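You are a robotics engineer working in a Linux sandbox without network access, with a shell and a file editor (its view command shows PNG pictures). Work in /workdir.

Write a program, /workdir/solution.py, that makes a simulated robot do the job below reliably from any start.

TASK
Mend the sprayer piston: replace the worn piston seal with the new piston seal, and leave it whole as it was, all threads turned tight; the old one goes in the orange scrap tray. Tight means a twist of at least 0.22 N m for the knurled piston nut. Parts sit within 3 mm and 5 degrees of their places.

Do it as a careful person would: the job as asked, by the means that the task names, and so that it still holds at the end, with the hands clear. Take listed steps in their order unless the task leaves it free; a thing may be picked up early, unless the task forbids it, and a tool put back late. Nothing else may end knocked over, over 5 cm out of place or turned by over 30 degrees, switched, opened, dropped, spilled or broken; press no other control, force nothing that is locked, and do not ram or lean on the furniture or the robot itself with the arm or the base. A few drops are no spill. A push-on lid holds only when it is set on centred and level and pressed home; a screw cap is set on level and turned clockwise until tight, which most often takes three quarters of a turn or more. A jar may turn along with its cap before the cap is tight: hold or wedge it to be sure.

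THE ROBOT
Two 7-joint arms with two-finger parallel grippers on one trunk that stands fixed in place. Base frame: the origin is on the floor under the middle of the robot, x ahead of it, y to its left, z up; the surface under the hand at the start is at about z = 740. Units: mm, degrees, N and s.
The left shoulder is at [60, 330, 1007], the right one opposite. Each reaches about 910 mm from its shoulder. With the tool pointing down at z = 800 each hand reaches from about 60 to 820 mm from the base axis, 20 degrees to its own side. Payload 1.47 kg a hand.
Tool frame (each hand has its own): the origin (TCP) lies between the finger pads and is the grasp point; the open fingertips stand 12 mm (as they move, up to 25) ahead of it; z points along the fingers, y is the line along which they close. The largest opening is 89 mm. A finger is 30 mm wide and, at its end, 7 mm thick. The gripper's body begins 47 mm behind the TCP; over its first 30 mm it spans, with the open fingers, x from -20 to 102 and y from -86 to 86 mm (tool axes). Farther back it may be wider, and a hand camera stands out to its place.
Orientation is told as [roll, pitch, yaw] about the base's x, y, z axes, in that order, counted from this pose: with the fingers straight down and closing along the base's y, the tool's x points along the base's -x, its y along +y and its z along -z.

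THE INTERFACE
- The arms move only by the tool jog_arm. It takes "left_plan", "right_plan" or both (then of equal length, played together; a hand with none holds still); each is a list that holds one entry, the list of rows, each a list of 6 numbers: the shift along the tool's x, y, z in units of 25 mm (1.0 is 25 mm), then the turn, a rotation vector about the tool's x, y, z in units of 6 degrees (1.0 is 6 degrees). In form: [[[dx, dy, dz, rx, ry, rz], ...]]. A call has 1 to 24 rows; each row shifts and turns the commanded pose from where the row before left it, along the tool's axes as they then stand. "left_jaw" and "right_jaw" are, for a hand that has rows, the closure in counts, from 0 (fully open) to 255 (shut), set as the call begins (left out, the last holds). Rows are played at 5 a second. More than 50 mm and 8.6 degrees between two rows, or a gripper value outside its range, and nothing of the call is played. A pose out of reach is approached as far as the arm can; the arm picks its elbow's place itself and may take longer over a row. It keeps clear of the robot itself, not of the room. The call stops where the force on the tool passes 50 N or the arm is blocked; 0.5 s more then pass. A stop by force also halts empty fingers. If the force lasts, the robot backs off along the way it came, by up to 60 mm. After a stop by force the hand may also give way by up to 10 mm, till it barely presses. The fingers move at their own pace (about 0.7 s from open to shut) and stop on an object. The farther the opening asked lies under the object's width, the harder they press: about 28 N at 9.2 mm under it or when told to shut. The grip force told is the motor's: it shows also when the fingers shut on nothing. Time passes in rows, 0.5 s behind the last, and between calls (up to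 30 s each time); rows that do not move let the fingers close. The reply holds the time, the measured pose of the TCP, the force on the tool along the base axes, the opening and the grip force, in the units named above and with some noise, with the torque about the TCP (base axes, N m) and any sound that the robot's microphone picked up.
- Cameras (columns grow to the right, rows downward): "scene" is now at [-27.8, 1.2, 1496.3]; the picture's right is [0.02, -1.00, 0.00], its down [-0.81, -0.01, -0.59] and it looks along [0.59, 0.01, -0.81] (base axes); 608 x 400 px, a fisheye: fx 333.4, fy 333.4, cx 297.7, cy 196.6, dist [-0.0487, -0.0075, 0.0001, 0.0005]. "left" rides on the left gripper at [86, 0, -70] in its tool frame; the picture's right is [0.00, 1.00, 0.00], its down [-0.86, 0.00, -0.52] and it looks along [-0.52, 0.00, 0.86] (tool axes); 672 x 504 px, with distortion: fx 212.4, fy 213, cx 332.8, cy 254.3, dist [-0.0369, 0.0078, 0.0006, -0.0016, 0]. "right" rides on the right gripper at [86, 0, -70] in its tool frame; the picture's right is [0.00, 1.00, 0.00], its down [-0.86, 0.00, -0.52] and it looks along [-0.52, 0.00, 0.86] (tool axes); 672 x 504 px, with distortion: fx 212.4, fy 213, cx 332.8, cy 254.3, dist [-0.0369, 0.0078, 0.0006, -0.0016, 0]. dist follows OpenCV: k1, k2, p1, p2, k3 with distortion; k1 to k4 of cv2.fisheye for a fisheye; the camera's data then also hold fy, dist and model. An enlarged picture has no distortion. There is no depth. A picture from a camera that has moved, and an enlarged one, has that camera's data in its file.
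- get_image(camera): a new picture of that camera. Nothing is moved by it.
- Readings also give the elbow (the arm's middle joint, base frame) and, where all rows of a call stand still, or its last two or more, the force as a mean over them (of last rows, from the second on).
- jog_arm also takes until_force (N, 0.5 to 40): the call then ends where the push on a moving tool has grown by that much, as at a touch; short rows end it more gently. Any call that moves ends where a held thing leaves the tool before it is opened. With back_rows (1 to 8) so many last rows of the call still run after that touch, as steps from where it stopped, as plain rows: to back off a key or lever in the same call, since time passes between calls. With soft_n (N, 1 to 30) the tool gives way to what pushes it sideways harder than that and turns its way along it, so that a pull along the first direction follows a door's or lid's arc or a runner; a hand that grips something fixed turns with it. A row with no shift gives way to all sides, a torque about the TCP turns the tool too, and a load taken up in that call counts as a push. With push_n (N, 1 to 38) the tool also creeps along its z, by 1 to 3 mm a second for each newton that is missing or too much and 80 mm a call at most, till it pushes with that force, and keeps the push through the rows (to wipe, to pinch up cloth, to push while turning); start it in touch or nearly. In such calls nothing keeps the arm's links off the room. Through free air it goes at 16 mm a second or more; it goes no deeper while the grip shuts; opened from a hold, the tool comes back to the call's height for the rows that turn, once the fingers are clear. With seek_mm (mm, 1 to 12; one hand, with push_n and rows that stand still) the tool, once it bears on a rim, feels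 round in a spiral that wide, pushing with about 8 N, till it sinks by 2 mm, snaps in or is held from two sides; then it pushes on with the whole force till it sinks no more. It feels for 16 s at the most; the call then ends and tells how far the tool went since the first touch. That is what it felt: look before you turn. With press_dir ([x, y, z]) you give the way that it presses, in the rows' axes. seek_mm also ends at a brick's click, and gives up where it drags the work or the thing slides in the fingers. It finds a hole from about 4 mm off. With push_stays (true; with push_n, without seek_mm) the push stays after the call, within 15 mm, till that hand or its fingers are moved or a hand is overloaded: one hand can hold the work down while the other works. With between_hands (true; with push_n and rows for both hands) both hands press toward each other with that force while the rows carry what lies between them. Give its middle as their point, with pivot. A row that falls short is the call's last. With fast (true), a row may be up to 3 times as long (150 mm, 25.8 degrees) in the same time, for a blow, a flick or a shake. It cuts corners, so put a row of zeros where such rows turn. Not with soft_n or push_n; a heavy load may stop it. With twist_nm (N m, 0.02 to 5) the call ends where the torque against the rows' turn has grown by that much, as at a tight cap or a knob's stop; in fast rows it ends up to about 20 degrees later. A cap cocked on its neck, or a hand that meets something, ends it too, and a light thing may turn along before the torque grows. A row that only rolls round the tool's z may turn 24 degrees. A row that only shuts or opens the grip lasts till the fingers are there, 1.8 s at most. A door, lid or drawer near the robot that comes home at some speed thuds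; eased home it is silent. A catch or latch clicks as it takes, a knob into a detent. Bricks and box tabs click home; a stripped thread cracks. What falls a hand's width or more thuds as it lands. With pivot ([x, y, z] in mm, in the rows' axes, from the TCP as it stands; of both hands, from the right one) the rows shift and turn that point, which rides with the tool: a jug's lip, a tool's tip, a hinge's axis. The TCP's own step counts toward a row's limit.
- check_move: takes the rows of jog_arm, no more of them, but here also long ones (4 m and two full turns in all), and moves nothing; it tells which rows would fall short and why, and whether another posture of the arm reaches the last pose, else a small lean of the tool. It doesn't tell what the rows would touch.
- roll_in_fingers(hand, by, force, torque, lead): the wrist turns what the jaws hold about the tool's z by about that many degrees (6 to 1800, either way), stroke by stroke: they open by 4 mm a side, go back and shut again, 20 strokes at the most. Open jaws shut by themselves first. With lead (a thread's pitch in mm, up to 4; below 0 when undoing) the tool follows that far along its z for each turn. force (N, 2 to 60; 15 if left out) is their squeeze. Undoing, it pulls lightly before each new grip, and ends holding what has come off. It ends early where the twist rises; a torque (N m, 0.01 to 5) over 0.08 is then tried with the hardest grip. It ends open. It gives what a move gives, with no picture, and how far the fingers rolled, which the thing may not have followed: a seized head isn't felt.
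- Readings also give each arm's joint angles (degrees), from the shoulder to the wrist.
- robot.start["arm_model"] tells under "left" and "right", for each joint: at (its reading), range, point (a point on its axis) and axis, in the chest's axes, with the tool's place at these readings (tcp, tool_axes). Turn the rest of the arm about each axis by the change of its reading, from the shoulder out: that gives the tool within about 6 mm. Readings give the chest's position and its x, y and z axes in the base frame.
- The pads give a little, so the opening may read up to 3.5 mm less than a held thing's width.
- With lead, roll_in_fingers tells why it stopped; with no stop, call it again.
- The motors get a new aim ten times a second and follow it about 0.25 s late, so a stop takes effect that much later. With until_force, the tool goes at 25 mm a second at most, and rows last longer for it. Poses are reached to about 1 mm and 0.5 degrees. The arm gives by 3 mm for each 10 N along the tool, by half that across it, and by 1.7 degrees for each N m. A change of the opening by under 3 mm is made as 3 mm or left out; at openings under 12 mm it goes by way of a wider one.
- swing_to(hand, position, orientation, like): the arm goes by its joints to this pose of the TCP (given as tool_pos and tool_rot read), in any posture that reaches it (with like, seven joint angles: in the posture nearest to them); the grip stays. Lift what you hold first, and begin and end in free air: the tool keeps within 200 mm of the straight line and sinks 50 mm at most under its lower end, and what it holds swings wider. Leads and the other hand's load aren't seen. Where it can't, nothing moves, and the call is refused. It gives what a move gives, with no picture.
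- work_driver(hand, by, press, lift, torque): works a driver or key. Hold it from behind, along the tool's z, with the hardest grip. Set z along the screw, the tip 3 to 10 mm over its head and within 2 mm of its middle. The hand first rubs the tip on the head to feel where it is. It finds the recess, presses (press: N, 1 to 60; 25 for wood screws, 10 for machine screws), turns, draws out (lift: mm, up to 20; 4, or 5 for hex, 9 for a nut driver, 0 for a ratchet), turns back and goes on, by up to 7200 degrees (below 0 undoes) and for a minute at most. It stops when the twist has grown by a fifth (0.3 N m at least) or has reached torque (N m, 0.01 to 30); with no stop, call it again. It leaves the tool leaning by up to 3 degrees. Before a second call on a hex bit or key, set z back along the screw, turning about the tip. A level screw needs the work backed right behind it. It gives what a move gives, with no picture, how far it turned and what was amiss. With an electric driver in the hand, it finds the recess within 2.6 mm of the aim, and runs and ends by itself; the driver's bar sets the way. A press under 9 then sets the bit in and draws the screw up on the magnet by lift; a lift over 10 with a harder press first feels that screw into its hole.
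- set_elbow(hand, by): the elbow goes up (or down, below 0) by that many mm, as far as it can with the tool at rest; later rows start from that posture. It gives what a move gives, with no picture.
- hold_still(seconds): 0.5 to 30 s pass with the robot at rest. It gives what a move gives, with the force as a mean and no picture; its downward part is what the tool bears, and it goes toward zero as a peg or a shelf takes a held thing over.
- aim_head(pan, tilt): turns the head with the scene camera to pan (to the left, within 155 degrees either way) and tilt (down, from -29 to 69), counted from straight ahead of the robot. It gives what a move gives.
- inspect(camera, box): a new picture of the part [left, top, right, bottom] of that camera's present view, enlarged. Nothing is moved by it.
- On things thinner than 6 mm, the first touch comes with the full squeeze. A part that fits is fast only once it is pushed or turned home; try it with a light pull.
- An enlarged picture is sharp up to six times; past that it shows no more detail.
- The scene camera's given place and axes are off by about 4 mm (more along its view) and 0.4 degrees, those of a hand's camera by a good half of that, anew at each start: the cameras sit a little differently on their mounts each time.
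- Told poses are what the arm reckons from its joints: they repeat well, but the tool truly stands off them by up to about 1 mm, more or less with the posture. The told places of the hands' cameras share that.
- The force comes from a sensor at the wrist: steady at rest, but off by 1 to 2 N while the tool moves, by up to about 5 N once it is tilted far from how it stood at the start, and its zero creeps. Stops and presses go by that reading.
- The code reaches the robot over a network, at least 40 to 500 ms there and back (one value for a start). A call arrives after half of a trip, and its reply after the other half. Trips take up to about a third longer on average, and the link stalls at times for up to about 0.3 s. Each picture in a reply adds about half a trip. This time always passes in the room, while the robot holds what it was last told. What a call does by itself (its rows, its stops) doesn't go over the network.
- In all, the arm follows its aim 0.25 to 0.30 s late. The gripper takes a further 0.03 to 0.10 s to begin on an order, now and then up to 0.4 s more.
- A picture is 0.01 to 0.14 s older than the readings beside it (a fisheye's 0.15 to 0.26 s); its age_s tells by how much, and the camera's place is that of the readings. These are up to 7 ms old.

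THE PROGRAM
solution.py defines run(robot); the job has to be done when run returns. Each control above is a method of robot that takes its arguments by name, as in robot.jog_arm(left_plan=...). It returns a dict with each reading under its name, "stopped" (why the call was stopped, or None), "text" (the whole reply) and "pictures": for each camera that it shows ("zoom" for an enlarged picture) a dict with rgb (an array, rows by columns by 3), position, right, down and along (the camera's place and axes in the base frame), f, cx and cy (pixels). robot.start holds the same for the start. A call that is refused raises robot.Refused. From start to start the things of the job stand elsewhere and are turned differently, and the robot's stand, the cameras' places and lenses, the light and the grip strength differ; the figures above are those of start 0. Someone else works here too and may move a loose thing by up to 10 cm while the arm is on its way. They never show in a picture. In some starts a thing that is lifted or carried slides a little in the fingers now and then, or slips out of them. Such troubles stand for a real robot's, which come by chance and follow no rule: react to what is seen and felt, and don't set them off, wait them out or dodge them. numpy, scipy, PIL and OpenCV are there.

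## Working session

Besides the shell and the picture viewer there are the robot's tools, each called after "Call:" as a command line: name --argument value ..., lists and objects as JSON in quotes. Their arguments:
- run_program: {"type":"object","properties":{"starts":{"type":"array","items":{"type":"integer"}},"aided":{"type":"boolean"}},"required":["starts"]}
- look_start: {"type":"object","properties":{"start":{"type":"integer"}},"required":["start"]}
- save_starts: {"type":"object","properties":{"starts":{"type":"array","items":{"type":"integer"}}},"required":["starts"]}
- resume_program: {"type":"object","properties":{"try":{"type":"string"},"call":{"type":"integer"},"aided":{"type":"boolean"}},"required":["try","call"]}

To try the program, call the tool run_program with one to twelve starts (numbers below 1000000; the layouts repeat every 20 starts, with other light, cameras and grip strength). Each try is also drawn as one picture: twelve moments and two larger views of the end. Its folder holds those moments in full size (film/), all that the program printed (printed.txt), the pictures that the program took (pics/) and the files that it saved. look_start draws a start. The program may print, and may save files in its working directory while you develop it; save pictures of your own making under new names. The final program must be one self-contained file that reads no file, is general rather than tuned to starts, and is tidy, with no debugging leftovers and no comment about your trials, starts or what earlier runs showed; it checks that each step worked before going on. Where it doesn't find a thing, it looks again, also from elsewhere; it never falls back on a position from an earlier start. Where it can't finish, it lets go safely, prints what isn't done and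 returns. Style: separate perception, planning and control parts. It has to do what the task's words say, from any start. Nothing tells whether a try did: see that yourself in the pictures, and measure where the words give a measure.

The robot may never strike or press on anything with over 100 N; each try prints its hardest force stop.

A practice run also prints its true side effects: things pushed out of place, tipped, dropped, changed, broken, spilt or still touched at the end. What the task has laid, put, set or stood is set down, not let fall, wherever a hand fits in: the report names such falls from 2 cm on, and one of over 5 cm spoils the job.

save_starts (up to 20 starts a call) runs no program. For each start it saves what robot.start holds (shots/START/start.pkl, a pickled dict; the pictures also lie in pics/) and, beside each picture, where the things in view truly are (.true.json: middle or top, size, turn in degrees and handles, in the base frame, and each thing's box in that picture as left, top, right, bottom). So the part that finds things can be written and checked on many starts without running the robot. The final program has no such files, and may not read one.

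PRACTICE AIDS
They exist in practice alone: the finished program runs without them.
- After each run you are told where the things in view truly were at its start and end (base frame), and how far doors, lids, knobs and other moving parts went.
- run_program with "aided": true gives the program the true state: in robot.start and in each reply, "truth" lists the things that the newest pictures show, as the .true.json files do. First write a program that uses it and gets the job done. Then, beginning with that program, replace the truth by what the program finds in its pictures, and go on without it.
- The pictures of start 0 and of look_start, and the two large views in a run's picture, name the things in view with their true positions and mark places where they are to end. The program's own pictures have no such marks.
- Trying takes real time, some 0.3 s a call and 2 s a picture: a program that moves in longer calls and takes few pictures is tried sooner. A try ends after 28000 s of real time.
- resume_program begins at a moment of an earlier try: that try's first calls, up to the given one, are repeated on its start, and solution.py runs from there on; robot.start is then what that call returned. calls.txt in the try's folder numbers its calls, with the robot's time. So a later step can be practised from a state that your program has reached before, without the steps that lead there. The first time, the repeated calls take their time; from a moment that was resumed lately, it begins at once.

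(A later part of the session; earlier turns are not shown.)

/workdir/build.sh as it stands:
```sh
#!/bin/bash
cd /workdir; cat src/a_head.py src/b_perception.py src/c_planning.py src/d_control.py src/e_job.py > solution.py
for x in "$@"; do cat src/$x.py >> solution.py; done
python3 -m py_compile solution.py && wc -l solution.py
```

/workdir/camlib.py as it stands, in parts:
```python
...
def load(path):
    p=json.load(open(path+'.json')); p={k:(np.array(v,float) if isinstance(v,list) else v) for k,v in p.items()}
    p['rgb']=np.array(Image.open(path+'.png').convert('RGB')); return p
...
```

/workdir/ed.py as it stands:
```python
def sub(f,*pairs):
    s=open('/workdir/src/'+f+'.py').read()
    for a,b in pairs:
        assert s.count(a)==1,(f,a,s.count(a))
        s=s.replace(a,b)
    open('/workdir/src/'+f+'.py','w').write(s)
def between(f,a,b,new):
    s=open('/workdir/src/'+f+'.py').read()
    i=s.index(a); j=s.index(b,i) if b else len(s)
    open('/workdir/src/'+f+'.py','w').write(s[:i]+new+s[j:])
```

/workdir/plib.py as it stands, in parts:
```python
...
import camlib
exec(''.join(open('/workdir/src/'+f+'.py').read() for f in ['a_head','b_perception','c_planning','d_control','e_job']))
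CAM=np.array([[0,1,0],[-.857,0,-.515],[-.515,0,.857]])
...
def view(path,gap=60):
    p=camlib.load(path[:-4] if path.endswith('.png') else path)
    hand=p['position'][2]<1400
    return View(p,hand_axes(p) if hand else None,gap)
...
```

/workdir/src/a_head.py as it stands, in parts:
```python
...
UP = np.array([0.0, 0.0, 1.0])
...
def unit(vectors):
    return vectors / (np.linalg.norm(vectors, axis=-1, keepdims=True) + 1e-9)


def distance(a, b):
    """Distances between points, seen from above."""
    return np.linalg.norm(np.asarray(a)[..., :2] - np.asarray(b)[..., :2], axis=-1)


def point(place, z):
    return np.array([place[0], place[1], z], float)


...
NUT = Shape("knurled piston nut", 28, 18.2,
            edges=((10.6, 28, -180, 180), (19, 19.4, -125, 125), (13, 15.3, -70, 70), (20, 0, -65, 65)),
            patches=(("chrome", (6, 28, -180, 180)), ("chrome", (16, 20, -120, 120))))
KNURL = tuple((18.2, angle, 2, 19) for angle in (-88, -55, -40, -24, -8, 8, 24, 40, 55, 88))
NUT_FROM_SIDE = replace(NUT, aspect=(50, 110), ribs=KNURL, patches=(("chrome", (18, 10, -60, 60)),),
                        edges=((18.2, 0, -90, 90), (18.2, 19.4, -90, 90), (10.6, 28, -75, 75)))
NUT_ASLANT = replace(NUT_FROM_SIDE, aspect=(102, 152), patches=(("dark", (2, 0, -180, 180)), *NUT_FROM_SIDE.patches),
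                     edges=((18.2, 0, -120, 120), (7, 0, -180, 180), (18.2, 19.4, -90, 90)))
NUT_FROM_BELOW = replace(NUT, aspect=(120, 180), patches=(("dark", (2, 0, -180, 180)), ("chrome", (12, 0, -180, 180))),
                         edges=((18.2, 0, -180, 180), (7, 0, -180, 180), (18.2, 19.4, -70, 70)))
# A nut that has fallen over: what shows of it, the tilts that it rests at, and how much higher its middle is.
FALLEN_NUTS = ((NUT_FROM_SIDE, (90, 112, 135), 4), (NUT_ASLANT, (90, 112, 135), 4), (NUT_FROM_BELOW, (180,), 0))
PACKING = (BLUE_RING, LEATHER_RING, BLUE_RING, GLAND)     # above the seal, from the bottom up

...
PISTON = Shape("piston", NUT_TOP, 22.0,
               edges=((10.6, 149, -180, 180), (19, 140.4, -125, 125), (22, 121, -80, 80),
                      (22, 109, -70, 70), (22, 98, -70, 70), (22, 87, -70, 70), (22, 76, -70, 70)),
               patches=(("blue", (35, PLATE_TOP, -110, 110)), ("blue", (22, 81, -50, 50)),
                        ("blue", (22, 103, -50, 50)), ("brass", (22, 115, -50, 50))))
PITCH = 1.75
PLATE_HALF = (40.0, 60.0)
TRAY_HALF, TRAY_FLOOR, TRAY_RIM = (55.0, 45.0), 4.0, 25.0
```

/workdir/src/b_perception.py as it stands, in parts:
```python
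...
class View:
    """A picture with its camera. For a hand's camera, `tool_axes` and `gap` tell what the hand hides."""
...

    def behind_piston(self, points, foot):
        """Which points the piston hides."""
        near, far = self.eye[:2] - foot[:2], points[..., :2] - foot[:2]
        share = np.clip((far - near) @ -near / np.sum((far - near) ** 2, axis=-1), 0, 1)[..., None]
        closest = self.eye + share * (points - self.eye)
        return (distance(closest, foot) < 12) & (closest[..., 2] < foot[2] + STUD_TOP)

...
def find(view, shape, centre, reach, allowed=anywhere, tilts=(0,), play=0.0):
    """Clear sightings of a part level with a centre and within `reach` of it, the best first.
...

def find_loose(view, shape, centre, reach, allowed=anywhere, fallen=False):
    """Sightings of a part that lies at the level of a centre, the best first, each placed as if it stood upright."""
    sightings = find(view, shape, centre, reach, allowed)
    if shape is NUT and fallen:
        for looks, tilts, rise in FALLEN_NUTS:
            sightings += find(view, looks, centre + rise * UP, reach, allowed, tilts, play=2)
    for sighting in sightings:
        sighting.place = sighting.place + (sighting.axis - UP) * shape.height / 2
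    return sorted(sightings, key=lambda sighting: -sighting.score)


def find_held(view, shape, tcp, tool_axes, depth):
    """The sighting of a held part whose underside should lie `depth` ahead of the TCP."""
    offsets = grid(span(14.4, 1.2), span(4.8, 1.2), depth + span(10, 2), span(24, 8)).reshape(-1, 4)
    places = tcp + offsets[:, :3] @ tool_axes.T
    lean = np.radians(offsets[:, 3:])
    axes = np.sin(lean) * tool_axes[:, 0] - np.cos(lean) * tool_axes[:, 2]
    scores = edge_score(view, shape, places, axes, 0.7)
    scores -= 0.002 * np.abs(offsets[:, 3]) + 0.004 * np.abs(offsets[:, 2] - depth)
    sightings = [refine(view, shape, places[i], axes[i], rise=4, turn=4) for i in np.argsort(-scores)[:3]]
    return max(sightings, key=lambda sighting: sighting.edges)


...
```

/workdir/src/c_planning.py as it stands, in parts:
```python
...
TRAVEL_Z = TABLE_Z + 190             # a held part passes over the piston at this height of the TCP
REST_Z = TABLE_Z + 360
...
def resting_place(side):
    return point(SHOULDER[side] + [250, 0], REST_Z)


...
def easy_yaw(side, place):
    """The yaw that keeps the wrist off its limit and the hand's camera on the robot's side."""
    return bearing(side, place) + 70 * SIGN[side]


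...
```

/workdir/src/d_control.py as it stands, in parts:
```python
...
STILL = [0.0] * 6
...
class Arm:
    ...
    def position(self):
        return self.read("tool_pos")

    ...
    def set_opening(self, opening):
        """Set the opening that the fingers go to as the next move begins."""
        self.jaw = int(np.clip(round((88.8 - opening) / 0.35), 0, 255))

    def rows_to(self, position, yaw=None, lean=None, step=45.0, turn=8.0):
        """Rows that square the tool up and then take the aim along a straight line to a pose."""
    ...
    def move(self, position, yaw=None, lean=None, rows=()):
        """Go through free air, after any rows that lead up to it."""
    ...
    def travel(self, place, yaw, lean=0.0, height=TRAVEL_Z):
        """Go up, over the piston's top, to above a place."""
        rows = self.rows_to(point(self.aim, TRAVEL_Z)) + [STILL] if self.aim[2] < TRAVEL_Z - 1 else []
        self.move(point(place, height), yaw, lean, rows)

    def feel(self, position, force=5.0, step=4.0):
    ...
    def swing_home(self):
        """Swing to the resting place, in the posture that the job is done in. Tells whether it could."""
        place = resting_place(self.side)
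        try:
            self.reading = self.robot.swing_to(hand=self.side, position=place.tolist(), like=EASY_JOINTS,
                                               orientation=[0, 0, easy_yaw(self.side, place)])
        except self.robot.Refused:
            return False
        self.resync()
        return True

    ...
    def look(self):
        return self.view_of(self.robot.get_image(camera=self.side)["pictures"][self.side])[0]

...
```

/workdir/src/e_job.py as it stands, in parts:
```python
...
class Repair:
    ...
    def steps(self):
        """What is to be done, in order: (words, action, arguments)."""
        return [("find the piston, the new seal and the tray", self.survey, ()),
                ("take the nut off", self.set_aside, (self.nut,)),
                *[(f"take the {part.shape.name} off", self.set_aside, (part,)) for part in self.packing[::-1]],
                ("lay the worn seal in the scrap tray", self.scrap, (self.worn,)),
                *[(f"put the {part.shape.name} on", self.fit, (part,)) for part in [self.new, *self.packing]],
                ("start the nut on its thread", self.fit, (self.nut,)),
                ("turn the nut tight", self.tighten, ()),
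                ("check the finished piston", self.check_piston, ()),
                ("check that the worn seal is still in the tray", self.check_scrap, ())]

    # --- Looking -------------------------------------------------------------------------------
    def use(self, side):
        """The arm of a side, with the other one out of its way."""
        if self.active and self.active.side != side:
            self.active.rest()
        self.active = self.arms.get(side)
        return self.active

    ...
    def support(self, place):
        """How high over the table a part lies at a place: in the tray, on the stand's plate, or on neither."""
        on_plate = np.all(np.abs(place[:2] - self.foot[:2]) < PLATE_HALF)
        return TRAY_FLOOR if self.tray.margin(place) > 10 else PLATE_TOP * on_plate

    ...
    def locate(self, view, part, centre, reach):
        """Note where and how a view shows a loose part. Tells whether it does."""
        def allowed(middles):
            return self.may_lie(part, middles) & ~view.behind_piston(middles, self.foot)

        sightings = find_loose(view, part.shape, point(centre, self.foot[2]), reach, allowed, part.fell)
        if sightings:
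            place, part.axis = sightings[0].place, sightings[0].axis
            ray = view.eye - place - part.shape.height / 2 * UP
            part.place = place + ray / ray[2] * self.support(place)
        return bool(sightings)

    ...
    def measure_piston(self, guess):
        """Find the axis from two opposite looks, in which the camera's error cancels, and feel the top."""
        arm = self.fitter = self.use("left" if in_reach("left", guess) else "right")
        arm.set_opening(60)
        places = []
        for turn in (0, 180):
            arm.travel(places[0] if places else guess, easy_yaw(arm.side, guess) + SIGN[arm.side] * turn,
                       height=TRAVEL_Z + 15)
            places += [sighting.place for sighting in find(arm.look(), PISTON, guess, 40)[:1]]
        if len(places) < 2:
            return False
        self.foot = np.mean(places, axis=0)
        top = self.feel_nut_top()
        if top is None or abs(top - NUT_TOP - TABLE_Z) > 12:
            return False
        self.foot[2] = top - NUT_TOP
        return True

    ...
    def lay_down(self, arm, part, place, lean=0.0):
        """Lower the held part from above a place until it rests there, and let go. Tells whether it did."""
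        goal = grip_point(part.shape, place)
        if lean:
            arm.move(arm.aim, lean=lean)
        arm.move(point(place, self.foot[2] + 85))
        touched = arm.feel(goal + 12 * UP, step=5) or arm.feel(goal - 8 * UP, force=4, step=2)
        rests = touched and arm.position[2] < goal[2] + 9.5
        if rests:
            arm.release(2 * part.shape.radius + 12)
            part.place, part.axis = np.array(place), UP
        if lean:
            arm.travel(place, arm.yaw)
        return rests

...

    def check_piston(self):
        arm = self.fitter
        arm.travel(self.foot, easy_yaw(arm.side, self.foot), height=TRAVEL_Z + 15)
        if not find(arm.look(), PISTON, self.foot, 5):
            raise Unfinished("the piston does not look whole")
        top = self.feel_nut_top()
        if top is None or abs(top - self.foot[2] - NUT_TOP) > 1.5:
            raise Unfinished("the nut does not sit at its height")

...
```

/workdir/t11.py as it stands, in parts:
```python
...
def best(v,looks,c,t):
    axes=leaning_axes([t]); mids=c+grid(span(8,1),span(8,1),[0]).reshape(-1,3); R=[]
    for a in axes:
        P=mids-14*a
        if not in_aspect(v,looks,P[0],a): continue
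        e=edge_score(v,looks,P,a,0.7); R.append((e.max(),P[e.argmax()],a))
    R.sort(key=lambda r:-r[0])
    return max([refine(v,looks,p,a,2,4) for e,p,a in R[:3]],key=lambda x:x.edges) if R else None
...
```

```bash
cd /workdir; cat > e1.py <<'E'
from ed import *
sub('a_head',
('''            patches=(("chrome", (6, 28, -180, 180)), ("chrome", (16, 20, -120, 120))))
''','''            patches=(("chrome", (18, 10, -60, 60)), ("chrome", (16, 20, -120, 120)), ("chrome", (6, 28, -180, 180))))
'''),
('ribs=KNURL, patches=(("chrome", (18, 10, -60, 60)),),','ribs=KNURL, patches=NUT.patches[:1],'),
('''# A nut that has fallen over: what shows of it, the tilts that it rests at, and how much higher its middle is.
FALLEN_NUTS = ((NUT_FROM_SIDE, (90, 112, 135), 4), (NUT_ASLANT, (90, 112, 135), 4), (NUT_FROM_BELOW, (180,), 0))
''','''# A nut that has been dropped: what shows of it, the tilts that it rests at, and how much higher its middle is.
DROPPED_NUT = ((NUT, (0,), 0), (NUT_FROM_SIDE, (90, 112, 135), 4), (NUT_ASLANT, (90, 112, 135), 4),
               (NUT_FROM_BELOW, (180,), 0))
'''),
('''PITCH = 1.75
''','''PISTON_FROM_ABOVE = replace(PISTON, patches=(PISTON.patches[0], ("brass", (22, 118, -50, 50))))
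PITCH = 1.75
'''))
sub('b_perception',
('''    def behind_piston(self, points, foot):''','''    def in_line(self, place, rise):
        """The point that shows at the same pixel as a place and lies higher by `rise`."""
        ray = self.eye - place
        return place + ray / ray[2] * rise

    def behind_piston(self, points, foot):'''))
between('b_perception','def find_loose(','def find_held(','''def find_loose(view, shape, centre, reach, allowed=anywhere, dropped=False):
    """Sightings of a part that lies at the level of a centre, the best first, each placed as if it stood upright."""
    if shape is not NUT or not dropped:
        return find(view, shape, centre, reach, allowed)
    sightings = []
    for looks, tilts, rise in DROPPED_NUT:
        for sighting in find(view, looks, centre + rise * UP, reach, allowed, tilts, play=2):
            middle = sighting.place + shape.height / 2 * sighting.axis
            middle = view.in_line(middle, centre[2] + rise + shape.height / 2 - middle[2])
            sightings.append(replace(sighting, place=middle - shape.height / 2 * UP))
    return sorted(sightings, key=lambda sighting: -sighting.score)


''')
sub('d_control',
('''        """Go up, over the piston's top, to above a place."""
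        rows = self.rows_to(point(self.aim, TRAVEL_Z)) + [STILL] if self.aim[2] < TRAVEL_Z - 1 else []
        self.move(point(place, height), yaw, lean, rows)
''','''        """Go up, over the piston's top, to above a place. On the way the fingers point straight down."""
        rows = self.rows_to(point(self.aim, TRAVEL_Z)) + [STILL] if self.aim[2] < TRAVEL_Z - 1 else []
        if self.lean:
            rows += self.rows_to(self.aim, lean=0.0)
        self.move(point(place, height), yaw, rows=rows)
        if lean:
            self.move(self.aim, lean=lean)
'''),
('''        place = resting_place(self.side)
        self.travel(place, easy_yaw(self.side, place), height=REST_Z)
        self.swing_home()
''','''        place = resting_place(self.side)
        try:
            self.travel(place, easy_yaw(self.side, place), height=REST_Z)
        finally:
            self.swing_home()
'''))
sub('e_job',
('''            place, part.axis = sightings[0].place, sightings[0].axis
            ray = view.eye - place - part.shape.height / 2 * UP
            part.place = place + ray / ray[2] * self.support(place)
''','''            best, to_middle = sightings[0], part.shape.height / 2 * UP
            part.place = view.in_line(best.place + to_middle, self.support(best.place)) - to_middle
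            part.axis = best.axis
'''),
('rests = touched and arm.position[2] < goal[2] + 9.5','rests = touched and arm.position[2] < goal[2] + (17 if lean else 9.5)'),
('find(arm.look(), PISTON, guess, 40)','find(arm.look(), PISTON_FROM_ABOVE, guess, 40)'),
('if not find(arm.look(), PISTON, self.foot, 5):','if not find(arm.look(), PISTON_FROM_ABOVE, self.foot, 40):'),
('''                ("check the finished piston", self.check_piston, ()),
                ("check that the worn seal is still in the tray", self.check_scrap, ())]
''','''                ("check that the worn seal is still in the tray", self.check_scrap, ()),
                ("check the finished piston", self.check_piston, ())]
'''),
('''    def check_piston(self):
        arm = self.fitter
''','''    def check_piston(self):
        arm = self.use(self.fitter.side)
        arm.set_opening(60)
'''))
E
python3 e1.py; awk 'length>120{print FILENAME": "FNR": "length}' src/[a-e]_*.py
cat > t17.py <<'E'
import plib, pickle, sys
from plib import *
cv2.setNumThreads(1)
D=pickle.load(open('v/d17.pkl','rb'))
D.append(((camlib.load('runs/022_start217/pics/243_zoom'),None,55,np.array(camlib.load('runs/022_start217/pics/243_zoom')['position'],float)),np.array([571.,118,754]),0,'boss'))
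def job(i):
    (p,ax,gap,eye),c,t,face=D[i]; v=View(p,ax,gap); v.eye=eye
    r=plib.find_loose(v,NUT,point(c,740),20,dropped=True)
    def ok(x):
        tilt=np.degrees(np.arccos(min(1,x.axis[2]))); return abs(tilt-t)<26 and (face=='any' or (unit(v.eye-x.place)@x.axis>0)==(face=='boss'))
    g=max([x.score for x in r if ok(x)],default=0); b=max([x.score for x in r if not ok(x)],default=0)
    return '%d%s:%s%.0f/%.0f(%.0f)'%(t,face[0],'' if g>b else '!!',g*100,b*100,distance(r[0].place,c) if r else -1)
R=[job(i) for i in range(int(sys.argv[1]),len(D),2)]; print(sum('!!' in r for r in R),'of',len(R),*R,flush=True)
E
timeout 500 python3 t17.py 0 > v/o1.txt & timeout 500 python3 t17.py 1 > v/o2.txt; wait; cat v/o1.txt v/o2.txt
```

```text
2 of 28 90b:!!0/37(12) 90b:53/49(2) 90b:56/44(2) 90b:53/46(2) 90b:50/46(2) 90b:49/48(1) 90h:59/50(2) 90h:63/55(3) 90b:51/0(2) 90b:46/0(2) 90b:48/0(1) 90b:60/32(1) 90b:60/31(1) 90b:57/0(1) 180h:63/46(0) 180h:46/0(3) 180h:51/0(3) 180h:42/0(5) 135h:52/0(5) 180h:36/0(2) 180h:57/0(2) 137h:55/0(3) 90h:!!55/59(9) 90b:53/34(3) 0b:69/0(5) 0b:80/56(1) 0b:64/0(3) 0b:54/35(1)
1 of 27 90h:53/45(3) 90h:52/50(4) 90h:55/49(3) 90h:59/50(1) 90h:55/48(3) 90b:56/0(1) 90b:49/0(2) 90b:48/0(3) 90h:50/46(2) 90h:44/38(2) 90h:50/44(3) 90h:45/42(2) 90h:47/47(1) 112h:51/48(2) 180h:52/35(3) 180h:63/45(3) 180h:46/0(2) 180h:62/0(3) 135h:44/0(2) 180h:!!31/46(4) 180h:56/0(2) 137h:53/0(3) 90a:57/0(2) 90b:52/30(5) 0b:72/50(4) 0b:74/55(0) 0b:71/48(0)
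```

```bash
cd /workdir; cat > e1.py <<'E'
from ed import *
sub('d_control',
('''        try:
            self.travel(place, easy_yaw(self.side, place), height=REST_Z)
        finally:
            self.swing_home()
''','''        self.travel(place, easy_yaw(self.side, place), height=REST_Z)
        self.swing_home()
'''))
E
python3 e1.py; python3 t20.py; ./build.sh z_debug; cp -r src bak/src_023
```

```text
True [548.31075045  36.47164781 740.49998685]
True [507.78491253  88.11221703 740.5       ] [ 0.01104306 -0.00438796  0.9999294 ] 10.999024708
20 1.5; 21 0.5; 22 2.0; 23 2.2; 24 False; 25 1.9; 26 1.9; 27 1.4; 28 1.2; 29 2.7; 30 2.8; 31 1.5; 32 1.1; 33 1.5; 34 2.2; 35 1.0; 36 2.2; 37 2.7; 38 4.1; 39 3.1; 1401 solution.py
```

Call:
run_program --starts '[217,220,221,222,223,225,226,227,231,234]' --aided true

```text
start 217: the program ran to its end; ended at 671 s after 291 calls; force stops 0; side effects: none; picture: runs/023_start217/film.png
truly, at the start (base frame, mm): new piston seal middle [550.0, 39.0, 747.0], turned -113.0 degrees; blue packing ring middle [640.0, 120.0, 821.0], turned -90.0 degrees; leather packing ring middle [640.0, 120.0, 832.0], turned -90.0 degrees; blue packing ring middle [640.0, 120.0, 843.0], turned -90.0 degrees; brass gland middle [640.0, 120.0, 855.0], turned -90.0 degrees; knurled piston nut middle [640.0, 120.0, 875.0], turned -90.0 degrees; worn piston seal middle [640.0, 120.0, 809.0], turned -90.0 degrees; scrap top [612.0, -95.0, 744.0], turned -71.0 degrees
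truly, at the end (base frame, mm): new piston seal middle [640.0, 120.0, 809.0], turned -102.0 degrees; blue packing ring middle [640.0, 120.0, 821.0], turned -132.0 degrees; leather packing ring middle [640.0, 120.0, 832.0], turned -74.0 degrees; blue packing ring middle [640.0, 120.0, 843.0], turned -94.0 degrees; brass gland middle [640.0, 120.0, 855.0], turned -92.0 degrees; knurled piston nut middle [640.0, 120.0, 875.0], turned 137.0 degrees; worn piston seal middle [606.0, -91.0, 751.0], turned -146.0 degrees; scrap top [612.0, -95.0, 744.0], turned -71.0 degrees; white sample box right front ear middle [470.0, -441.0, 741.0], turned to -0.0 degrees (shut 90.0, open 0.0); door buffer middle [480.0, 535.0, 752.0], turned -90.0 degrees; arm cover middle [530.0, 506.0, 757.0], turned -90.0 degrees; white sample box right side middle [470.0, -548.0, 741.0], turned to 0.0 degrees (shut 90.0, open 0.0)
truly, parts that move: white sample box right front ear turns from 90 (shut) to 0 (open) degrees: -0 at the start, -0 to -0 on the way, -0 at the end; white sample box right side turns from 90 (shut) to 0 (open) degrees: 0 at the start, 0 to 0 on the way, 0 at the end; white sample box inner wall turns from 90 (shut) to 0 (open) degrees: 0 at the start, 0 to 0 on the way, 0 at the end; white sample box wall top turns from 90 (shut) to 0 (open) degrees: -0 at the start, -0 to -0 on the way, -0 at the end; white sample box front wall turns from 90 (shut) to 0 (open) degrees: -0 at the start, -0 to -0 on the way, -0 at the end; white sample box left front ear turns from 90 (shut) to 0 (open) degrees: -0 at the start, -0 to -0 on the way, -0 at the end
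The nut has borne a twist of 0.42 N m.
The piston is whole on its new seal, the nut is tight and the worn seal is in the scrap tray.

start 220: the program ran to its end; ended at 710 s after 297 calls; force stops 0; side effects: none; picture: runs/023_start220/film.png
truly, at the start (base frame, mm): new piston seal middle [328.0, 33.0, 747.0], turned -145.0 degrees; blue packing ring middle [490.0, 70.0, 821.0], turned -90.0 degrees; leather packing ring middle [490.0, 70.0, 832.0], turned -90.0 degrees; blue packing ring middle [490.0, 70.0, 843.0], turned -90.0 degrees; brass gland middle [490.0, 70.0, 855.0], turned -90.0 degrees; knurled piston nut middle [490.0, 70.0, 875.0], turned -90.0 degrees; worn piston seal middle [490.0, 70.0, 809.0], turned -90.0 degrees; scrap top [495.0, -100.0, 744.0], turned 176.0 degrees; orange scrap tray middle [495.0, -100.0, 752.0], turned 176.0 degrees; arm cover middle [380.0, 456.0, 757.0], turned -90.0 degrees; white sample box inner wall middle [425.0, -439.0, 741.0], turned to 0.0 degrees (shut 90.0, open 0.0); flange cover middle [427.0, 485.0, 755.0], turned -90.0 degrees; door buffer middle [330.0, 485.0, 752.0], turned -90.0 degrees; yellow taped hinge middle [535.0, 485.0, 766.0], turned -90.0 degrees; white sample box wall top middle [425.0, -466.0, 741.0], turned to -0.0 degrees (shut 90.0, open 0.0); fittings board middle [455.0, 485.0, 752.0], turned -90.0 degrees
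truly, at the end (base frame, mm): new piston seal middle [490.0, 70.0, 809.0], turned -126.0 degrees; blue packing ring middle [490.0, 70.0, 821.0], turned -80.0 degrees; leather packing ring middle [490.0, 70.0, 832.0], turned -117.0 degrees; blue packing ring middle [490.0, 70.0, 843.0], turned -106.0 degrees; brass gland middle [490.0, 70.0, 855.0], turned -94.0 degrees; knurled piston nut middle [490.0, 70.0, 875.0], turned 117.0 degrees; worn piston seal middle [494.0, -99.0, 751.0], turned -70.0 degrees; scrap top [495.0, -100.0, 744.0], turned 176.0 degrees; arm cover middle [380.0, 456.0, 757.0], turned -90.0 degrees; door buffer middle [330.0, 485.0, 752.0], turned -90.0 degrees; hinge damper middle [377.0, 514.0, 762.0], turned -90.0 degrees; white sample box inner wall middle [425.0, -439.0, 741.0], turned to 0.0 degrees (shut 90.0, open 0.0); white sample box right front ear middle [320.0, -491.0, 741.0], turned to -0.0 degrees (shut 90.0, open 0.0); flange cover middle [427.0, 485.0, 755.0], turned -90.0 degrees; white sample box wall top middle [425.0, -466.0, 741.0], turned to -0.0 degrees (shut 90.0, open 0.0); white sample box front wall middle [425.0, -493.0, 741.0], turned to -0.0 degrees (shut 90.0, open 0.0)
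truly, parts that move: white sample box inner wall turns from 90 (shut) to 0 (open) degrees: 0 at the start, 0 to 0 on the way, 0 at the end; white sample box wall top turns from 90 (shut) to 0 (open) degrees: -0 at the start, -0 to -0 on the way, -0 at the end; white sample box right front ear turns from 90 (shut) to 0 (open) degrees: -0 at the start, -0 to -0 on the way, -0 at the end; white sample box front wall turns from 90 (shut) to 0 (open) degrees: -0 at the start, -0 to -0 on the way, -0 at the end; white sample box right side turns from 90 (shut) to 0 (open) degrees: 0 at the start, 0 to 0 on the way, 0 at the end; white sample box left front ear turns from 90 (shut) to 0 (open) degrees: -0 at the start, -0 to -0 on the way, -0 at the end
The nut has borne a twist of 0.51 N m.
The piston is whole on its new seal, the nut is tight and the worn seal is in the scrap tray.

start 221: the program ran to its end; ended at 777 s after 366 calls; force stops 0; side effects: none; picture: runs/023_start221/film.png
truly, at the start (base frame, mm): new piston seal middle [541.0, 2.0, 747.0], turned -131.0 degrees; blue packing ring middle [540.0, 120.0, 821.0], turned -90.0 degrees; leather packing ring middle [540.0, 120.0, 832.0], turned -90.0 degrees; blue packing ring middle [540.0, 120.0, 843.0], turned -90.0 degrees; brass gland middle [540.0, 120.0, 855.0], turned -90.0 degrees; knurled piston nut middle [540.0, 120.0, 875.0], turned -90.0 degrees; worn piston seal middle [540.0, 120.0, 809.0], turned -90.0 degrees; scrap top [616.0, -138.0, 744.0], turned 171.0 degrees; leaflet middle [694.0, 206.0, 873.0], turned -87.0 degrees; arm cover middle [430.0, 506.0, 757.0], turned -90.0 degrees; orange scrap tray middle [616.0, -138.0, 752.0], turned 171.0 degrees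; door buffer middle [380.0, 535.0, 752.0], turned -90.0 degrees
truly, at the end (base frame, mm): new piston seal middle [442.0, -22.0, 747.0], turned -139.0 degrees; blue packing ring middle [430.0, 292.0, 745.0], turned -91.0 degrees; leather packing ring middle [376.0, 227.0, 745.0], turned -88.0 degrees; blue packing ring middle [506.0, 253.0, 745.0], turned -90.0 degrees; brass gland middle [418.0, 62.0, 746.0], turned -87.0 degrees; knurled piston nut middle [407.0, 146.0, 754.0], turned 49.0 degrees; worn piston seal middle [616.0, -134.0, 751.0], turned -147.0 degrees; scrap top [616.0, -138.0, 744.0], turned 171.0 degrees; white sample box right front ear middle [370.0, -441.0, 741.0], turned to -0.0 degrees (shut 90.0, open 0.0); white sample box inner wall middle [475.0, -389.0, 741.0], turned to 0.0 degrees (shut 90.0, open 0.0); arm cover middle [430.0, 506.0, 757.0], turned -90.0 degrees; white sample box wall top middle [475.0, -416.0, 741.0], turned to -0.0 degrees (shut 90.0, open 0.0); door buffer middle [380.0, 535.0, 752.0], turned -90.0 degrees; white sample box front wall middle [475.0, -443.0, 741.0], turned to -0.0 degrees (shut 90.0, open 0.0); white sample box right side middle [370.0, -548.0, 741.0], turned to 0.0 degrees (shut 90.0, open 0.0); hinge damper middle [427.0, 564.0, 762.0], turned -90.0 degrees
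truly, parts that move: white sample box right front ear turns from 90 (shut) to 0 (open) degrees: -0 at the start, -0 to -0 on the way, -0 at the end; white sample box inner wall turns from 90 (shut) to 0 (open) degrees: 0 at the start, 0 to 0 on the way, 0 at the end; white sample box wall top turns from 90 (shut) to 0 (open) degrees: -0 at the start, -0 to -0 on the way, -0 at the end; white sample box front wall turns from 90 (shut) to 0 (open) degrees: -0 at the start, -0 to -0 on the way, -0 at the end; white sample box right side turns from 90 (shut) to 0 (open) degrees: 0 at the start, 0 to 0 on the way, 0 at the end; white sample box left front ear turns from 90 (shut) to 0 (open) degrees: -0 at the start, -0 to -0 on the way, -0 at the end
Stopped: Unfinished('the new piston seal could not be put in its place'). Not done: put the new piston seal on; put the blue packing ring on; put the leather packing ring on; put the blue packing ring on; put the brass gland on; start the nut on its thread; turn the nut tight; check that the worn seal is still in the tray; check the finished piston.

start 222: the program ran to its end; ended at 600 s after 275 calls; force stops 0; side effects: none; picture: runs/023_start222/film.png
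truly, at the start (base frame, mm): new piston seal middle [381.0, 50.0, 747.0], turned 87.0 degrees; blue packing ring middle [490.0, 70.0, 821.0], turned -90.0 degrees; leather packing ring middle [490.0, 70.0, 832.0], turned -90.0 degrees; blue packing ring middle [490.0, 70.0, 843.0], turned -90.0 degrees; brass gland middle [490.0, 70.0, 855.0], turned -90.0 degrees; knurled piston nut middle [490.0, 70.0, 875.0], turned -90.0 degrees; worn piston seal middle [490.0, 70.0, 809.0], turned -90.0 degrees; scrap top [438.0, -102.0, 744.0], turned -96.0 degrees; orange scrap tray middle [438.0, -102.0, 752.0], turned -96.0 degrees
truly, at the end (base frame, mm): new piston seal middle [490.0, 70.0, 809.0], turned 96.0 degrees; blue packing ring middle [490.0, 70.0, 821.0], turned -115.0 degrees; leather packing ring middle [490.0, 70.0, 832.0], turned -69.0 degrees; blue packing ring middle [490.0, 70.0, 843.0], turned -106.0 degrees; brass gland middle [490.0, 70.0, 855.0], turned -85.0 degrees; knurled piston nut middle [490.0, 70.0, 875.0], turned 116.0 degrees; worn piston seal middle [436.0, -104.0, 751.0], turned -99.0 degrees; scrap top [438.0, -102.0, 744.0], turned -96.0 degrees; arm cover middle [380.0, 456.0, 757.0], turned -90.0 degrees; door buffer middle [330.0, 485.0, 752.0], turned -90.0 degrees; hinge damper middle [377.0, 514.0, 762.0], turned -90.0 degrees; white sample box inner wall middle [425.0, -439.0, 741.0], turned to 0.0 degrees (shut 90.0, open 0.0); white sample box right front ear middle [320.0, -491.0, 741.0], turned to -0.0 degrees (shut 90.0, open 0.0); flange cover middle [427.0, 485.0, 755.0], turned -90.0 degrees; white sample box wall top middle [425.0, -466.0, 741.0], turned to -0.0 degrees (shut 90.0, open 0.0); white sample box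 front wall middle [425.0, -493.0, 741.0], turned to -0.0 degrees (shut 90.0, open 0.0)
truly, parts that move: white sample box inner wall turns from 90 (shut) to 0 (open) degrees: 0 at the start, 0 to 0 on the way, 0 at the end; white sample box right front ear turns from 90 (shut) to 0 (open) degrees: -0 at the start, -0 to -0 on the way, -0 at the end; white sample box wall top turns from 90 (shut) to 0 (open) degrees: -0 at the start, -0 to -0 on the way, -0 at the end; white sample box front wall turns from 90 (shut) to 0 (open) degrees: -0 at the start, -0 to -0 on the way, -0 at the end; white sample box right side turns from 90 (shut) to 0 (open) degrees: 0 at the start, 0 to 0 on the way, 0 at the end; white sample box left front ear turns from 90 (shut) to 0 (open) degrees: -0 at the start, -0 to -0 on the way, -0 at the end
The nut has borne a twist of 0.45 N m.
The piston is whole on its new seal, the nut is tight and the worn seal is in the scrap tray.

start 223: the program ran to its end; ended at 574 s after 274 calls; force stops 0; side effects: none; picture: runs/023_start223/film.png
truly, at the start (base frame, mm): new piston seal middle [400.0, 58.0, 747.0], turned 62.0 degrees; blue packing ring middle [540.0, 170.0, 821.0], turned -90.0 degrees; leather packing ring middle [540.0, 170.0, 832.0], turned -90.0 degrees; blue packing ring middle [540.0, 170.0, 843.0], turned -90.0 degrees; brass gland middle [540.0, 170.0, 855.0], turned -90.0 degrees; knurled piston nut middle [540.0, 170.0, 875.0], turned -90.0 degrees; worn piston seal middle [540.0, 170.0, 809.0], turned -90.0 degrees; scrap top [539.0, -18.0, 744.0], turned 1.0 degrees; orange scrap tray middle [539.0, -18.0, 752.0], turned 1.0 degrees; arm cover middle [430.0, 556.0, 757.0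], turned -90.0 degrees
truly, at the end (base frame, mm): new piston seal middle [540.0, 170.0, 809.0], turned 82.0 degrees; blue packing ring middle [540.0, 170.0, 821.0], turned -113.0 degrees; leather packing ring middle [540.0, 170.0, 832.0], turned -71.0 degrees; blue packing ring middle [540.0, 170.0, 843.0], turned -105.0 degrees; brass gland middle [540.0, 170.0, 855.0], turned -100.0 degrees; knurled piston nut middle [540.0, 170.0, 875.0], turned 138.0 degrees; worn piston seal middle [537.0, -20.0, 751.0], turned -81.0 degrees; scrap top [539.0, -18.0, 744.0], turned 1.0 degrees; white sample box right front ear middle [370.0, -391.0, 741.0], turned to -0.0 degrees (shut 90.0, open 0.0); white sample box inner wall middle [475.0, -340.0, 741.0], turned to 0.0 degrees (shut 90.0, open 0.0); white sample box wall top middle [475.0, -366.0, 741.0], turned to -0.0 degrees (shut 90.0, open 0.0); white sample box front wall middle [475.0, -393.0, 741.0], turned to -0.0 degrees (shut 90.0, open 0.0); white sample box right side middle [370.0, -498.0, 741.0], turned to 0.0 degrees (shut 90.0, open 0.0); arm cover middle [430.0, 556.0, 757.0], turned -90.0 degrees; white sample box middle [475.0, -498.0, 741.0], turned -180.0 degrees; door buffer middle [380.0, 585.0, 752.0], turned -90.0 degrees
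truly, parts that move: white sample box right front ear turns from 90 (shut) to 0 (open) degrees: -0 at the start, -0 to -0 on the way, -0 at the end; white sample box inner wall turns from 90 (shut) to 0 (open) degrees: 0 at the start, 0 to 0 on the way, 0 at the end; white sample box wall top turns from 90 (shut) to 0 (open) degrees: -0 at the start, -0 to -0 on the way, -0 at the end; white sample box front wall turns from 90 (shut) to 0 (open) degrees: -0 at the start, -0 to -0 on the way, -0 at the end; white sample box right side turns from 90 (shut) to 0 (open) degrees: 0 at the start, 0 to 0 on the way, 0 at the end; white sample box left front ear turns from 90 (shut) to 0 (open) degrees: -0 at the start, -0 to -0 on the way, -0 at the end
The nut has borne a twist of 0.46 N m.
The piston is whole on its new seal, the nut is tight and the worn seal is in the scrap tray.

start 225: the program ran to its end; ended at 604 s after 273 calls; force stops 0; side effects: none; picture: runs/023_start225/film.png
truly, at the start (base frame, mm): new piston seal middle [371.0, -20.0, 747.0], turned -96.0 degrees; blue packing ring middle [440.0, 120.0, 821.0], turned -90.0 degrees; leather packing ring middle [440.0, 120.0, 832.0], turned -90.0 degrees; blue packing ring middle [440.0, 120.0, 843.0], turned -90.0 degrees; brass gland middle [440.0, 120.0, 855.0], turned -90.0 degrees; knurled piston nut middle [440.0, 120.0, 875.0], turned -90.0 degrees; worn piston seal middle [440.0, 120.0, 809.0], turned -90.0 degrees; scrap top [502.0, -79.0, 744.0], turned -172.0 degrees; leaflet middle [665.0, 201.0, 873.0], turned -89.0 degrees; orange scrap tray middle [502.0, -79.0, 752.0], turned -172.0 degrees; white sample box inner wall middle [375.0, -390.0, 741.0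], turned to 0.0 degrees (shut 90.0, open 0.0)
truly, at the end (base frame, mm): new piston seal middle [440.0, 120.0, 809.0], turned -76.0 degrees; blue packing ring middle [440.0, 120.0, 821.0], turned -128.0 degrees; leather packing ring middle [440.0, 120.0, 832.0], turned -115.0 degrees; blue packing ring middle [440.0, 120.0, 843.0], turned -66.0 degrees; brass gland middle [440.0, 120.0, 855.0], turned -105.0 degrees; knurled piston nut middle [440.0, 120.0, 875.0], turned 149.0 degrees; worn piston seal middle [499.0, -79.0, 751.0], turned -41.0 degrees; scrap top [502.0, -79.0, 744.0], turned -172.0 degrees; white sample box inner wall middle [375.0, -390.0, 741.0], turned to 0.0 degrees (shut 90.0, open 0.0); white sample box wall top middle [375.0, -416.0, 741.0], turned to -0.0 degrees (shut 90.0, open 0.0); white sample box right front ear middle [270.0, -441.0, 741.0], turned to -0.0 degrees (shut 90.0, open 0.0); white sample box front wall middle [375.0, -443.0, 741.0], turned to -0.0 degrees (shut 90.0, open 0.0); arm cover middle [330.0, 506.0, 757.0], turned -90.0 degrees; door buffer middle [280.0, 535.0, 752.0], turned -90.0 degrees; flange cover middle [377.0, 535.0, 755.0], turned -90.0 degrees; hinge damper middle [327.0, 564.0, 762.0], turned -90.0 degrees
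truly, parts that move: white sample box inner wall turns from 90 (shut) to 0 (open) degrees: 0 at the start, 0 to 0 on the way, 0 at the end; white sample box wall top turns from 90 (shut) to 0 (open) degrees: -0 at the start, -0 to -0 on the way, -0 at the end; white sample box right front ear turns from 90 (shut) to 0 (open) degrees: -0 at the start, -0 to -0 on the way, -0 at the end; white sample box front wall turns from 90 (shut) to 0 (open) degrees: -0 at the start, -0 to -0 on the way, -0 at the end; white sample box left front ear turns from 90 (shut) to 0 (open) degrees: -0 at the start, -0 to -0 on the way, -0 at the end; white sample box right side turns from 90 (shut) to 0 (open) degrees: 0 at the start, 0 to 0 on the way, 0 at the end
The nut has borne a twist of 0.52 N m.
The piston is whole on its new seal, the nut is tight and the worn seal is in the scrap tray.

start 226: the program ran to its end; ended at 570 s after 270 calls; force stops 0; side effects: none; picture: runs/023_start226/film.png
truly, at the start (base frame, mm): new piston seal middle [596.0, -111.0, 747.0], turned -32.0 degrees; blue packing ring middle [640.0, 120.0, 821.0], turned -90.0 degrees; leather packing ring middle [640.0, 120.0, 832.0], turned -90.0 degrees; blue packing ring middle [640.0, 120.0, 843.0], turned -90.0 degrees; brass gland middle [640.0, 120.0, 855.0], turned -90.0 degrees; knurled piston nut middle [640.0, 120.0, 875.0], turned -90.0 degrees; worn piston seal middle [640.0, 120.0, 809.0], turned -90.0 degrees; scrap top [497.0, 57.0, 744.0], turned 50.0 degrees; orange scrap tray middle [497.0, 57.0, 752.0], turned 50.0 degrees
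truly, at the end (base frame, mm): new piston seal middle [640.0, 120.0, 809.0], turned -12.0 degrees; blue packing ring middle [640.0, 120.0, 821.0], turned -109.0 degrees; leather packing ring middle [640.0, 120.0, 832.0], turned -109.0 degrees; blue packing ring middle [640.0, 120.0, 843.0], turned -104.0 degrees; brass gland middle [640.0, 120.0, 855.0], turned -89.0 degrees; knurled piston nut middle [640.0, 120.0, 875.0], turned 123.0 degrees; worn piston seal middle [493.0, 57.0, 751.0], turned -31.0 degrees; scrap top [497.0, 57.0, 744.0], turned 50.0 degrees; white sample box right front ear middle [470.0, -441.0, 741.0], turned to -0.0 degrees (shut 90.0, open 0.0); door buffer middle [480.0, 535.0, 752.0], turned -90.0 degrees; arm cover middle [530.0, 506.0, 757.0], turned -90.0 degrees; white sample box right side middle [470.0, -548.0, 741.0], turned to 0.0 degrees (shut 90.0, open 0.0); white sample box inner wall middle [575.0, -389.0, 741.0], turned to 0.0 degrees (shut 90.0, open 0.0)
truly, parts that move: white sample box right front ear turns from 90 (shut) to 0 (open) degrees: -0 at the start, -0 to -0 on the way, -0 at the end; white sample box right side turns from 90 (shut) to 0 (open) degrees: 0 at the start, 0 to 0 on the way, 0 at the end; white sample box inner wall turns from 90 (shut) to 0 (open) degrees: 0 at the start, 0 to 0 on the way, 0 at the end; white sample box wall top turns from 90 (shut) to 0 (open) degrees: -0 at the start, -0 to -0 on the way, -0 at the end; white sample box front wall turns from 90 (shut) to 0 (open) degrees: -0 at the start, -0 to -0 on the way, -0 at the end; white sample box left front ear turns from 90 (shut) to 0 (open) degrees: -0 at the start, -0 to -0 on the way, -0 at the end
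The nut has borne a twist of 0.46 N m.
The piston is whole on its new seal, the nut is tight and the worn seal is in the scrap tray.

start 227: the program ran to its end; ended at 605 s after 294 calls; force stops 0; side effects: none; picture: runs/023_start227/film.png
truly, at the start (base frame, mm): new piston seal middle [412.0, 7.0, 747.0], turned -158.0 degrees; blue packing ring middle [540.0, -30.0, 821.0], turned -90.0 degrees; leather packing ring middle [540.0, -30.0, 832.0], turned -90.0 degrees; blue packing ring middle [540.0, -30.0, 843.0], turned -90.0 degrees; brass gland middle [540.0, -30.0, 855.0], turned -90.0 degrees; knurled piston nut middle [540.0, -30.0, 875.0], turned -90.0 degrees; worn piston seal middle [540.0, -30.0, 809.0], turned -90.0 degrees; scrap top [524.0, -185.0, 744.0], turned 24.0 degrees; arm cover middle [430.0, 356.0, 757.0], turned -90.0 degrees
truly, at the end (base frame, mm): new piston seal middle [540.0, -30.0, 809.0], turned -155.0 degrees; blue packing ring middle [540.0, -30.0, 821.0], turned 178.0 degrees; leather packing ring middle [540.0, -30.0, 832.0], turned -84.0 degrees; blue packing ring middle [540.0, -30.0, 843.0], turned -101.0 degrees; brass gland middle [540.0, -30.0, 855.0], turned -76.0 degrees; knurled piston nut middle [540.0, -30.0, 875.0], turned 115.0 degrees; worn piston seal middle [522.0, -185.0, 751.0], turned -37.0 degrees; scrap top [524.0, -185.0, 744.0], turned 24.0 degrees; door buffer middle [380.0, 385.0, 752.0], turned -90.0 degrees; arm cover middle [430.0, 356.0, 757.0], turned -90.0 degrees; hinge damper middle [427.0, 414.0, 762.0], turned -90.0 degrees; flange cover middle [477.0, 385.0, 755.0], turned -90.0 degrees; fittings board middle [505.0, 385.0, 752.0], turned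 -90.0 degrees; yellow taped hinge middle [585.0, 385.0, 766.0], turned -90.0 degrees; orange scrap tray middle [524.0, -185.0, 752.0], turned 24.0 degrees; white sample box inner wall middle [475.0, -539.0, 741.0], turned to 0.0 degrees (shut 90.0, open 0.0)
truly, parts that move: white sample box inner wall turns from 90 (shut) to 0 (open) degrees: 0 at the start, 0 to 0 on the way, 0 at the end; white sample box right front ear turns from 90 (shut) to 0 (open) degrees: -0 at the start, -0 to -0 on the way, -0 at the end; white sample box wall top turns from 90 (shut) to 0 (open) degrees: -0 at the start, -0 to -0 on the way, -0 at the end; white sample box left front ear turns from 90 (shut) to 0 (open) degrees: -0 at the start, -0 to -0 on the way, -0 at the end; white sample box front wall turns from 90 (shut) to 0 (open) degrees: -0 at the start, -0 to -0 on the way, -0 at the end
The nut has borne a twist of 0.41 N m.
The piston is whole on its new seal, the nut is tight and the worn seal is in the scrap tray.

start 231: the program ran to its end; ended at 721 s after 315 calls; force stops 0; side effects: none; picture: runs/023_start231/film.png
truly, at the start (base frame, mm): new piston seal middle [502.0, 24.0, 747.0], turned -116.0 degrees; blue packing ring middle [640.0, 20.0, 821.0], turned -90.0 degrees; leather packing ring middle [640.0, 20.0, 832.0], turned -90.0 degrees; blue packing ring middle [640.0, 20.0, 843.0], turned -90.0 degrees; brass gland middle [640.0, 20.0, 855.0], turned -90.0 degrees; knurled piston nut middle [640.0, 20.0, 875.0], turned -90.0 degrees; worn piston seal middle [640.0, 20.0, 809.0], turned -90.0 degrees; scrap top [681.0, -143.0, 744.0], turned -95.0 degrees
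truly, at the end (base frame, mm): new piston seal middle [640.0, 20.0, 809.0], turned -109.0 degrees; blue packing ring middle [640.0, 20.0, 821.0], turned -73.0 degrees; leather packing ring middle [640.0, 20.0, 832.0], turned -101.0 degrees; blue packing ring middle [640.0, 20.0, 843.0], turned -76.0 degrees; brass gland middle [640.0, 20.0, 855.0], turned -91.0 degrees; knurled piston nut middle [640.0, 20.0, 875.0], turned 125.0 degrees; worn piston seal middle [679.0, -142.0, 751.0], turned -81.0 degrees; scrap top [681.0, -143.0, 744.0], turned -95.0 degrees; door buffer middle [480.0, 435.0, 752.0], turned -90.0 degrees; arm cover middle [530.0, 406.0, 757.0], turned -90.0 degrees; hinge damper middle [527.0, 464.0, 762.0], turned -90.0 degrees; white sample box right front ear middle [470.0, -541.0, 741.0], turned to -0.0 degrees (shut 90.0, open 0.0); flange cover middle [577.0, 435.0, 755.0], turned -90.0 degrees
truly, parts that move: white sample box right front ear turns from 90 (shut) to 0 (open) degrees: -0 at the start, -0 to -0 on the way, -0 at the end; white sample box inner wall turns from 90 (shut) to 0 (open) degrees: 0 at the start, 0 to 0 on the way, 0 at the end; white sample box wall top turns from 90 (shut) to 0 (open) degrees: -0 at the start, -0 to -0 on the way, -0 at the end; white sample box front wall turns from 90 (shut) to 0 (open) degrees: -0 at the start, -0 to -0 on the way, -0 at the end; white sample box left front ear turns from 90 (shut) to 0 (open) degrees: -0 at the start, -0 to -0 on the way, -0 at the end
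The nut has borne a twist of 0.47 N m.
The piston is whole on its new seal, the nut is tight and the worn seal is in the scrap tray.

start 234: the program ran to its end; ended at 669 s after 304 calls; force stops 0; side effects: none; picture: runs/023_start234/film.png
truly, at the start (base frame, mm): new piston seal middle [586.0, -50.0, 747.0], turned 5.0 degrees; blue packing ring middle [540.0, 70.0, 821.0], turned -90.0 degrees; leather packing ring middle [540.0, 70.0, 832.0], turned -90.0 degrees; blue packing ring middle [540.0, 70.0, 843.0], turned -90.0 degrees; brass gland middle [540.0, 70.0, 855.0], turned -90.0 degrees; knurled piston nut middle [540.0, 70.0, 875.0], turned -90.0 degrees; worn piston seal middle [540.0, 70.0, 809.0], turned -90.0 degrees; scrap top [593.0, -163.0, 744.0], turned -106.0 degrees; orange scrap tray middle [593.0, -163.0, 752.0], turned -106.0 degrees
truly, at the end (base frame, mm): new piston seal middle [540.0, 70.0, 809.0], turned -7.0 degrees; blue packing ring middle [540.0, 70.0, 821.0], turned -78.0 degrees; leather packing ring middle [540.0, 70.0, 832.0], turned -93.0 degrees; blue packing ring middle [540.0, 70.0, 843.0], turned -77.0 degrees; brass gland middle [540.0, 70.0, 855.0], turned -102.0 degrees; knurled piston nut middle [540.0, 70.0, 875.0], turned 137.0 degrees; worn piston seal middle [594.0, -163.0, 751.0], turned -106.0 degrees; scrap top [593.0, -163.0, 744.0], turned -106.0 degrees; arm cover middle [430.0, 456.0, 757.0], turned -90.0 degrees; door buffer middle [380.0, 485.0, 752.0], turned -90.0 degrees; white sample box right front ear middle [370.0, -491.0, 741.0], turned to -0.0 degrees (shut 90.0, open 0.0); hinge damper middle [427.0, 514.0, 762.0], turned -90.0 degrees; white sample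 box inner wall middle [475.0, -439.0, 741.0], turned to 0.0 degrees (shut 90.0, open 0.0); flange cover middle [477.0, 485.0, 755.0], turned -90.0 degrees; white sample box wall top middle [475.0, -466.0, 741.0], turned to -0.0 degrees (shut 90.0, open 0.0); white sample box front wall middle [475.0, -493.0, 741.0], turned to -0.0 degrees (shut 90.0, open 0.0)
truly, parts that move: white sample box right front ear turns from 90 (shut) to 0 (open) degrees: -0 at the start, -0 to -0 on the way, -0 at the end; white sample box inner wall turns from 90 (shut) to 0 (open) degrees: 0 at the start, 0 to 0 on the way, 0 at the end; white sample box wall top turns from 90 (shut) to 0 (open) degrees: -0 at the start, -0 to -0 on the way, -0 at the end; white sample box front wall turns from 90 (shut) to 0 (open) degrees: -0 at the start, -0 to -0 on the way, -0 at the end; white sample box left front ear turns from 90 (shut) to 0 (open) degrees: -0 at the start, -0 to -0 on the way, -0 at the end
The nut has borne a twist of 0.47 N m.
The piston is whole on its new seal, the nut is tight and the worn seal is in the scrap tray.
```

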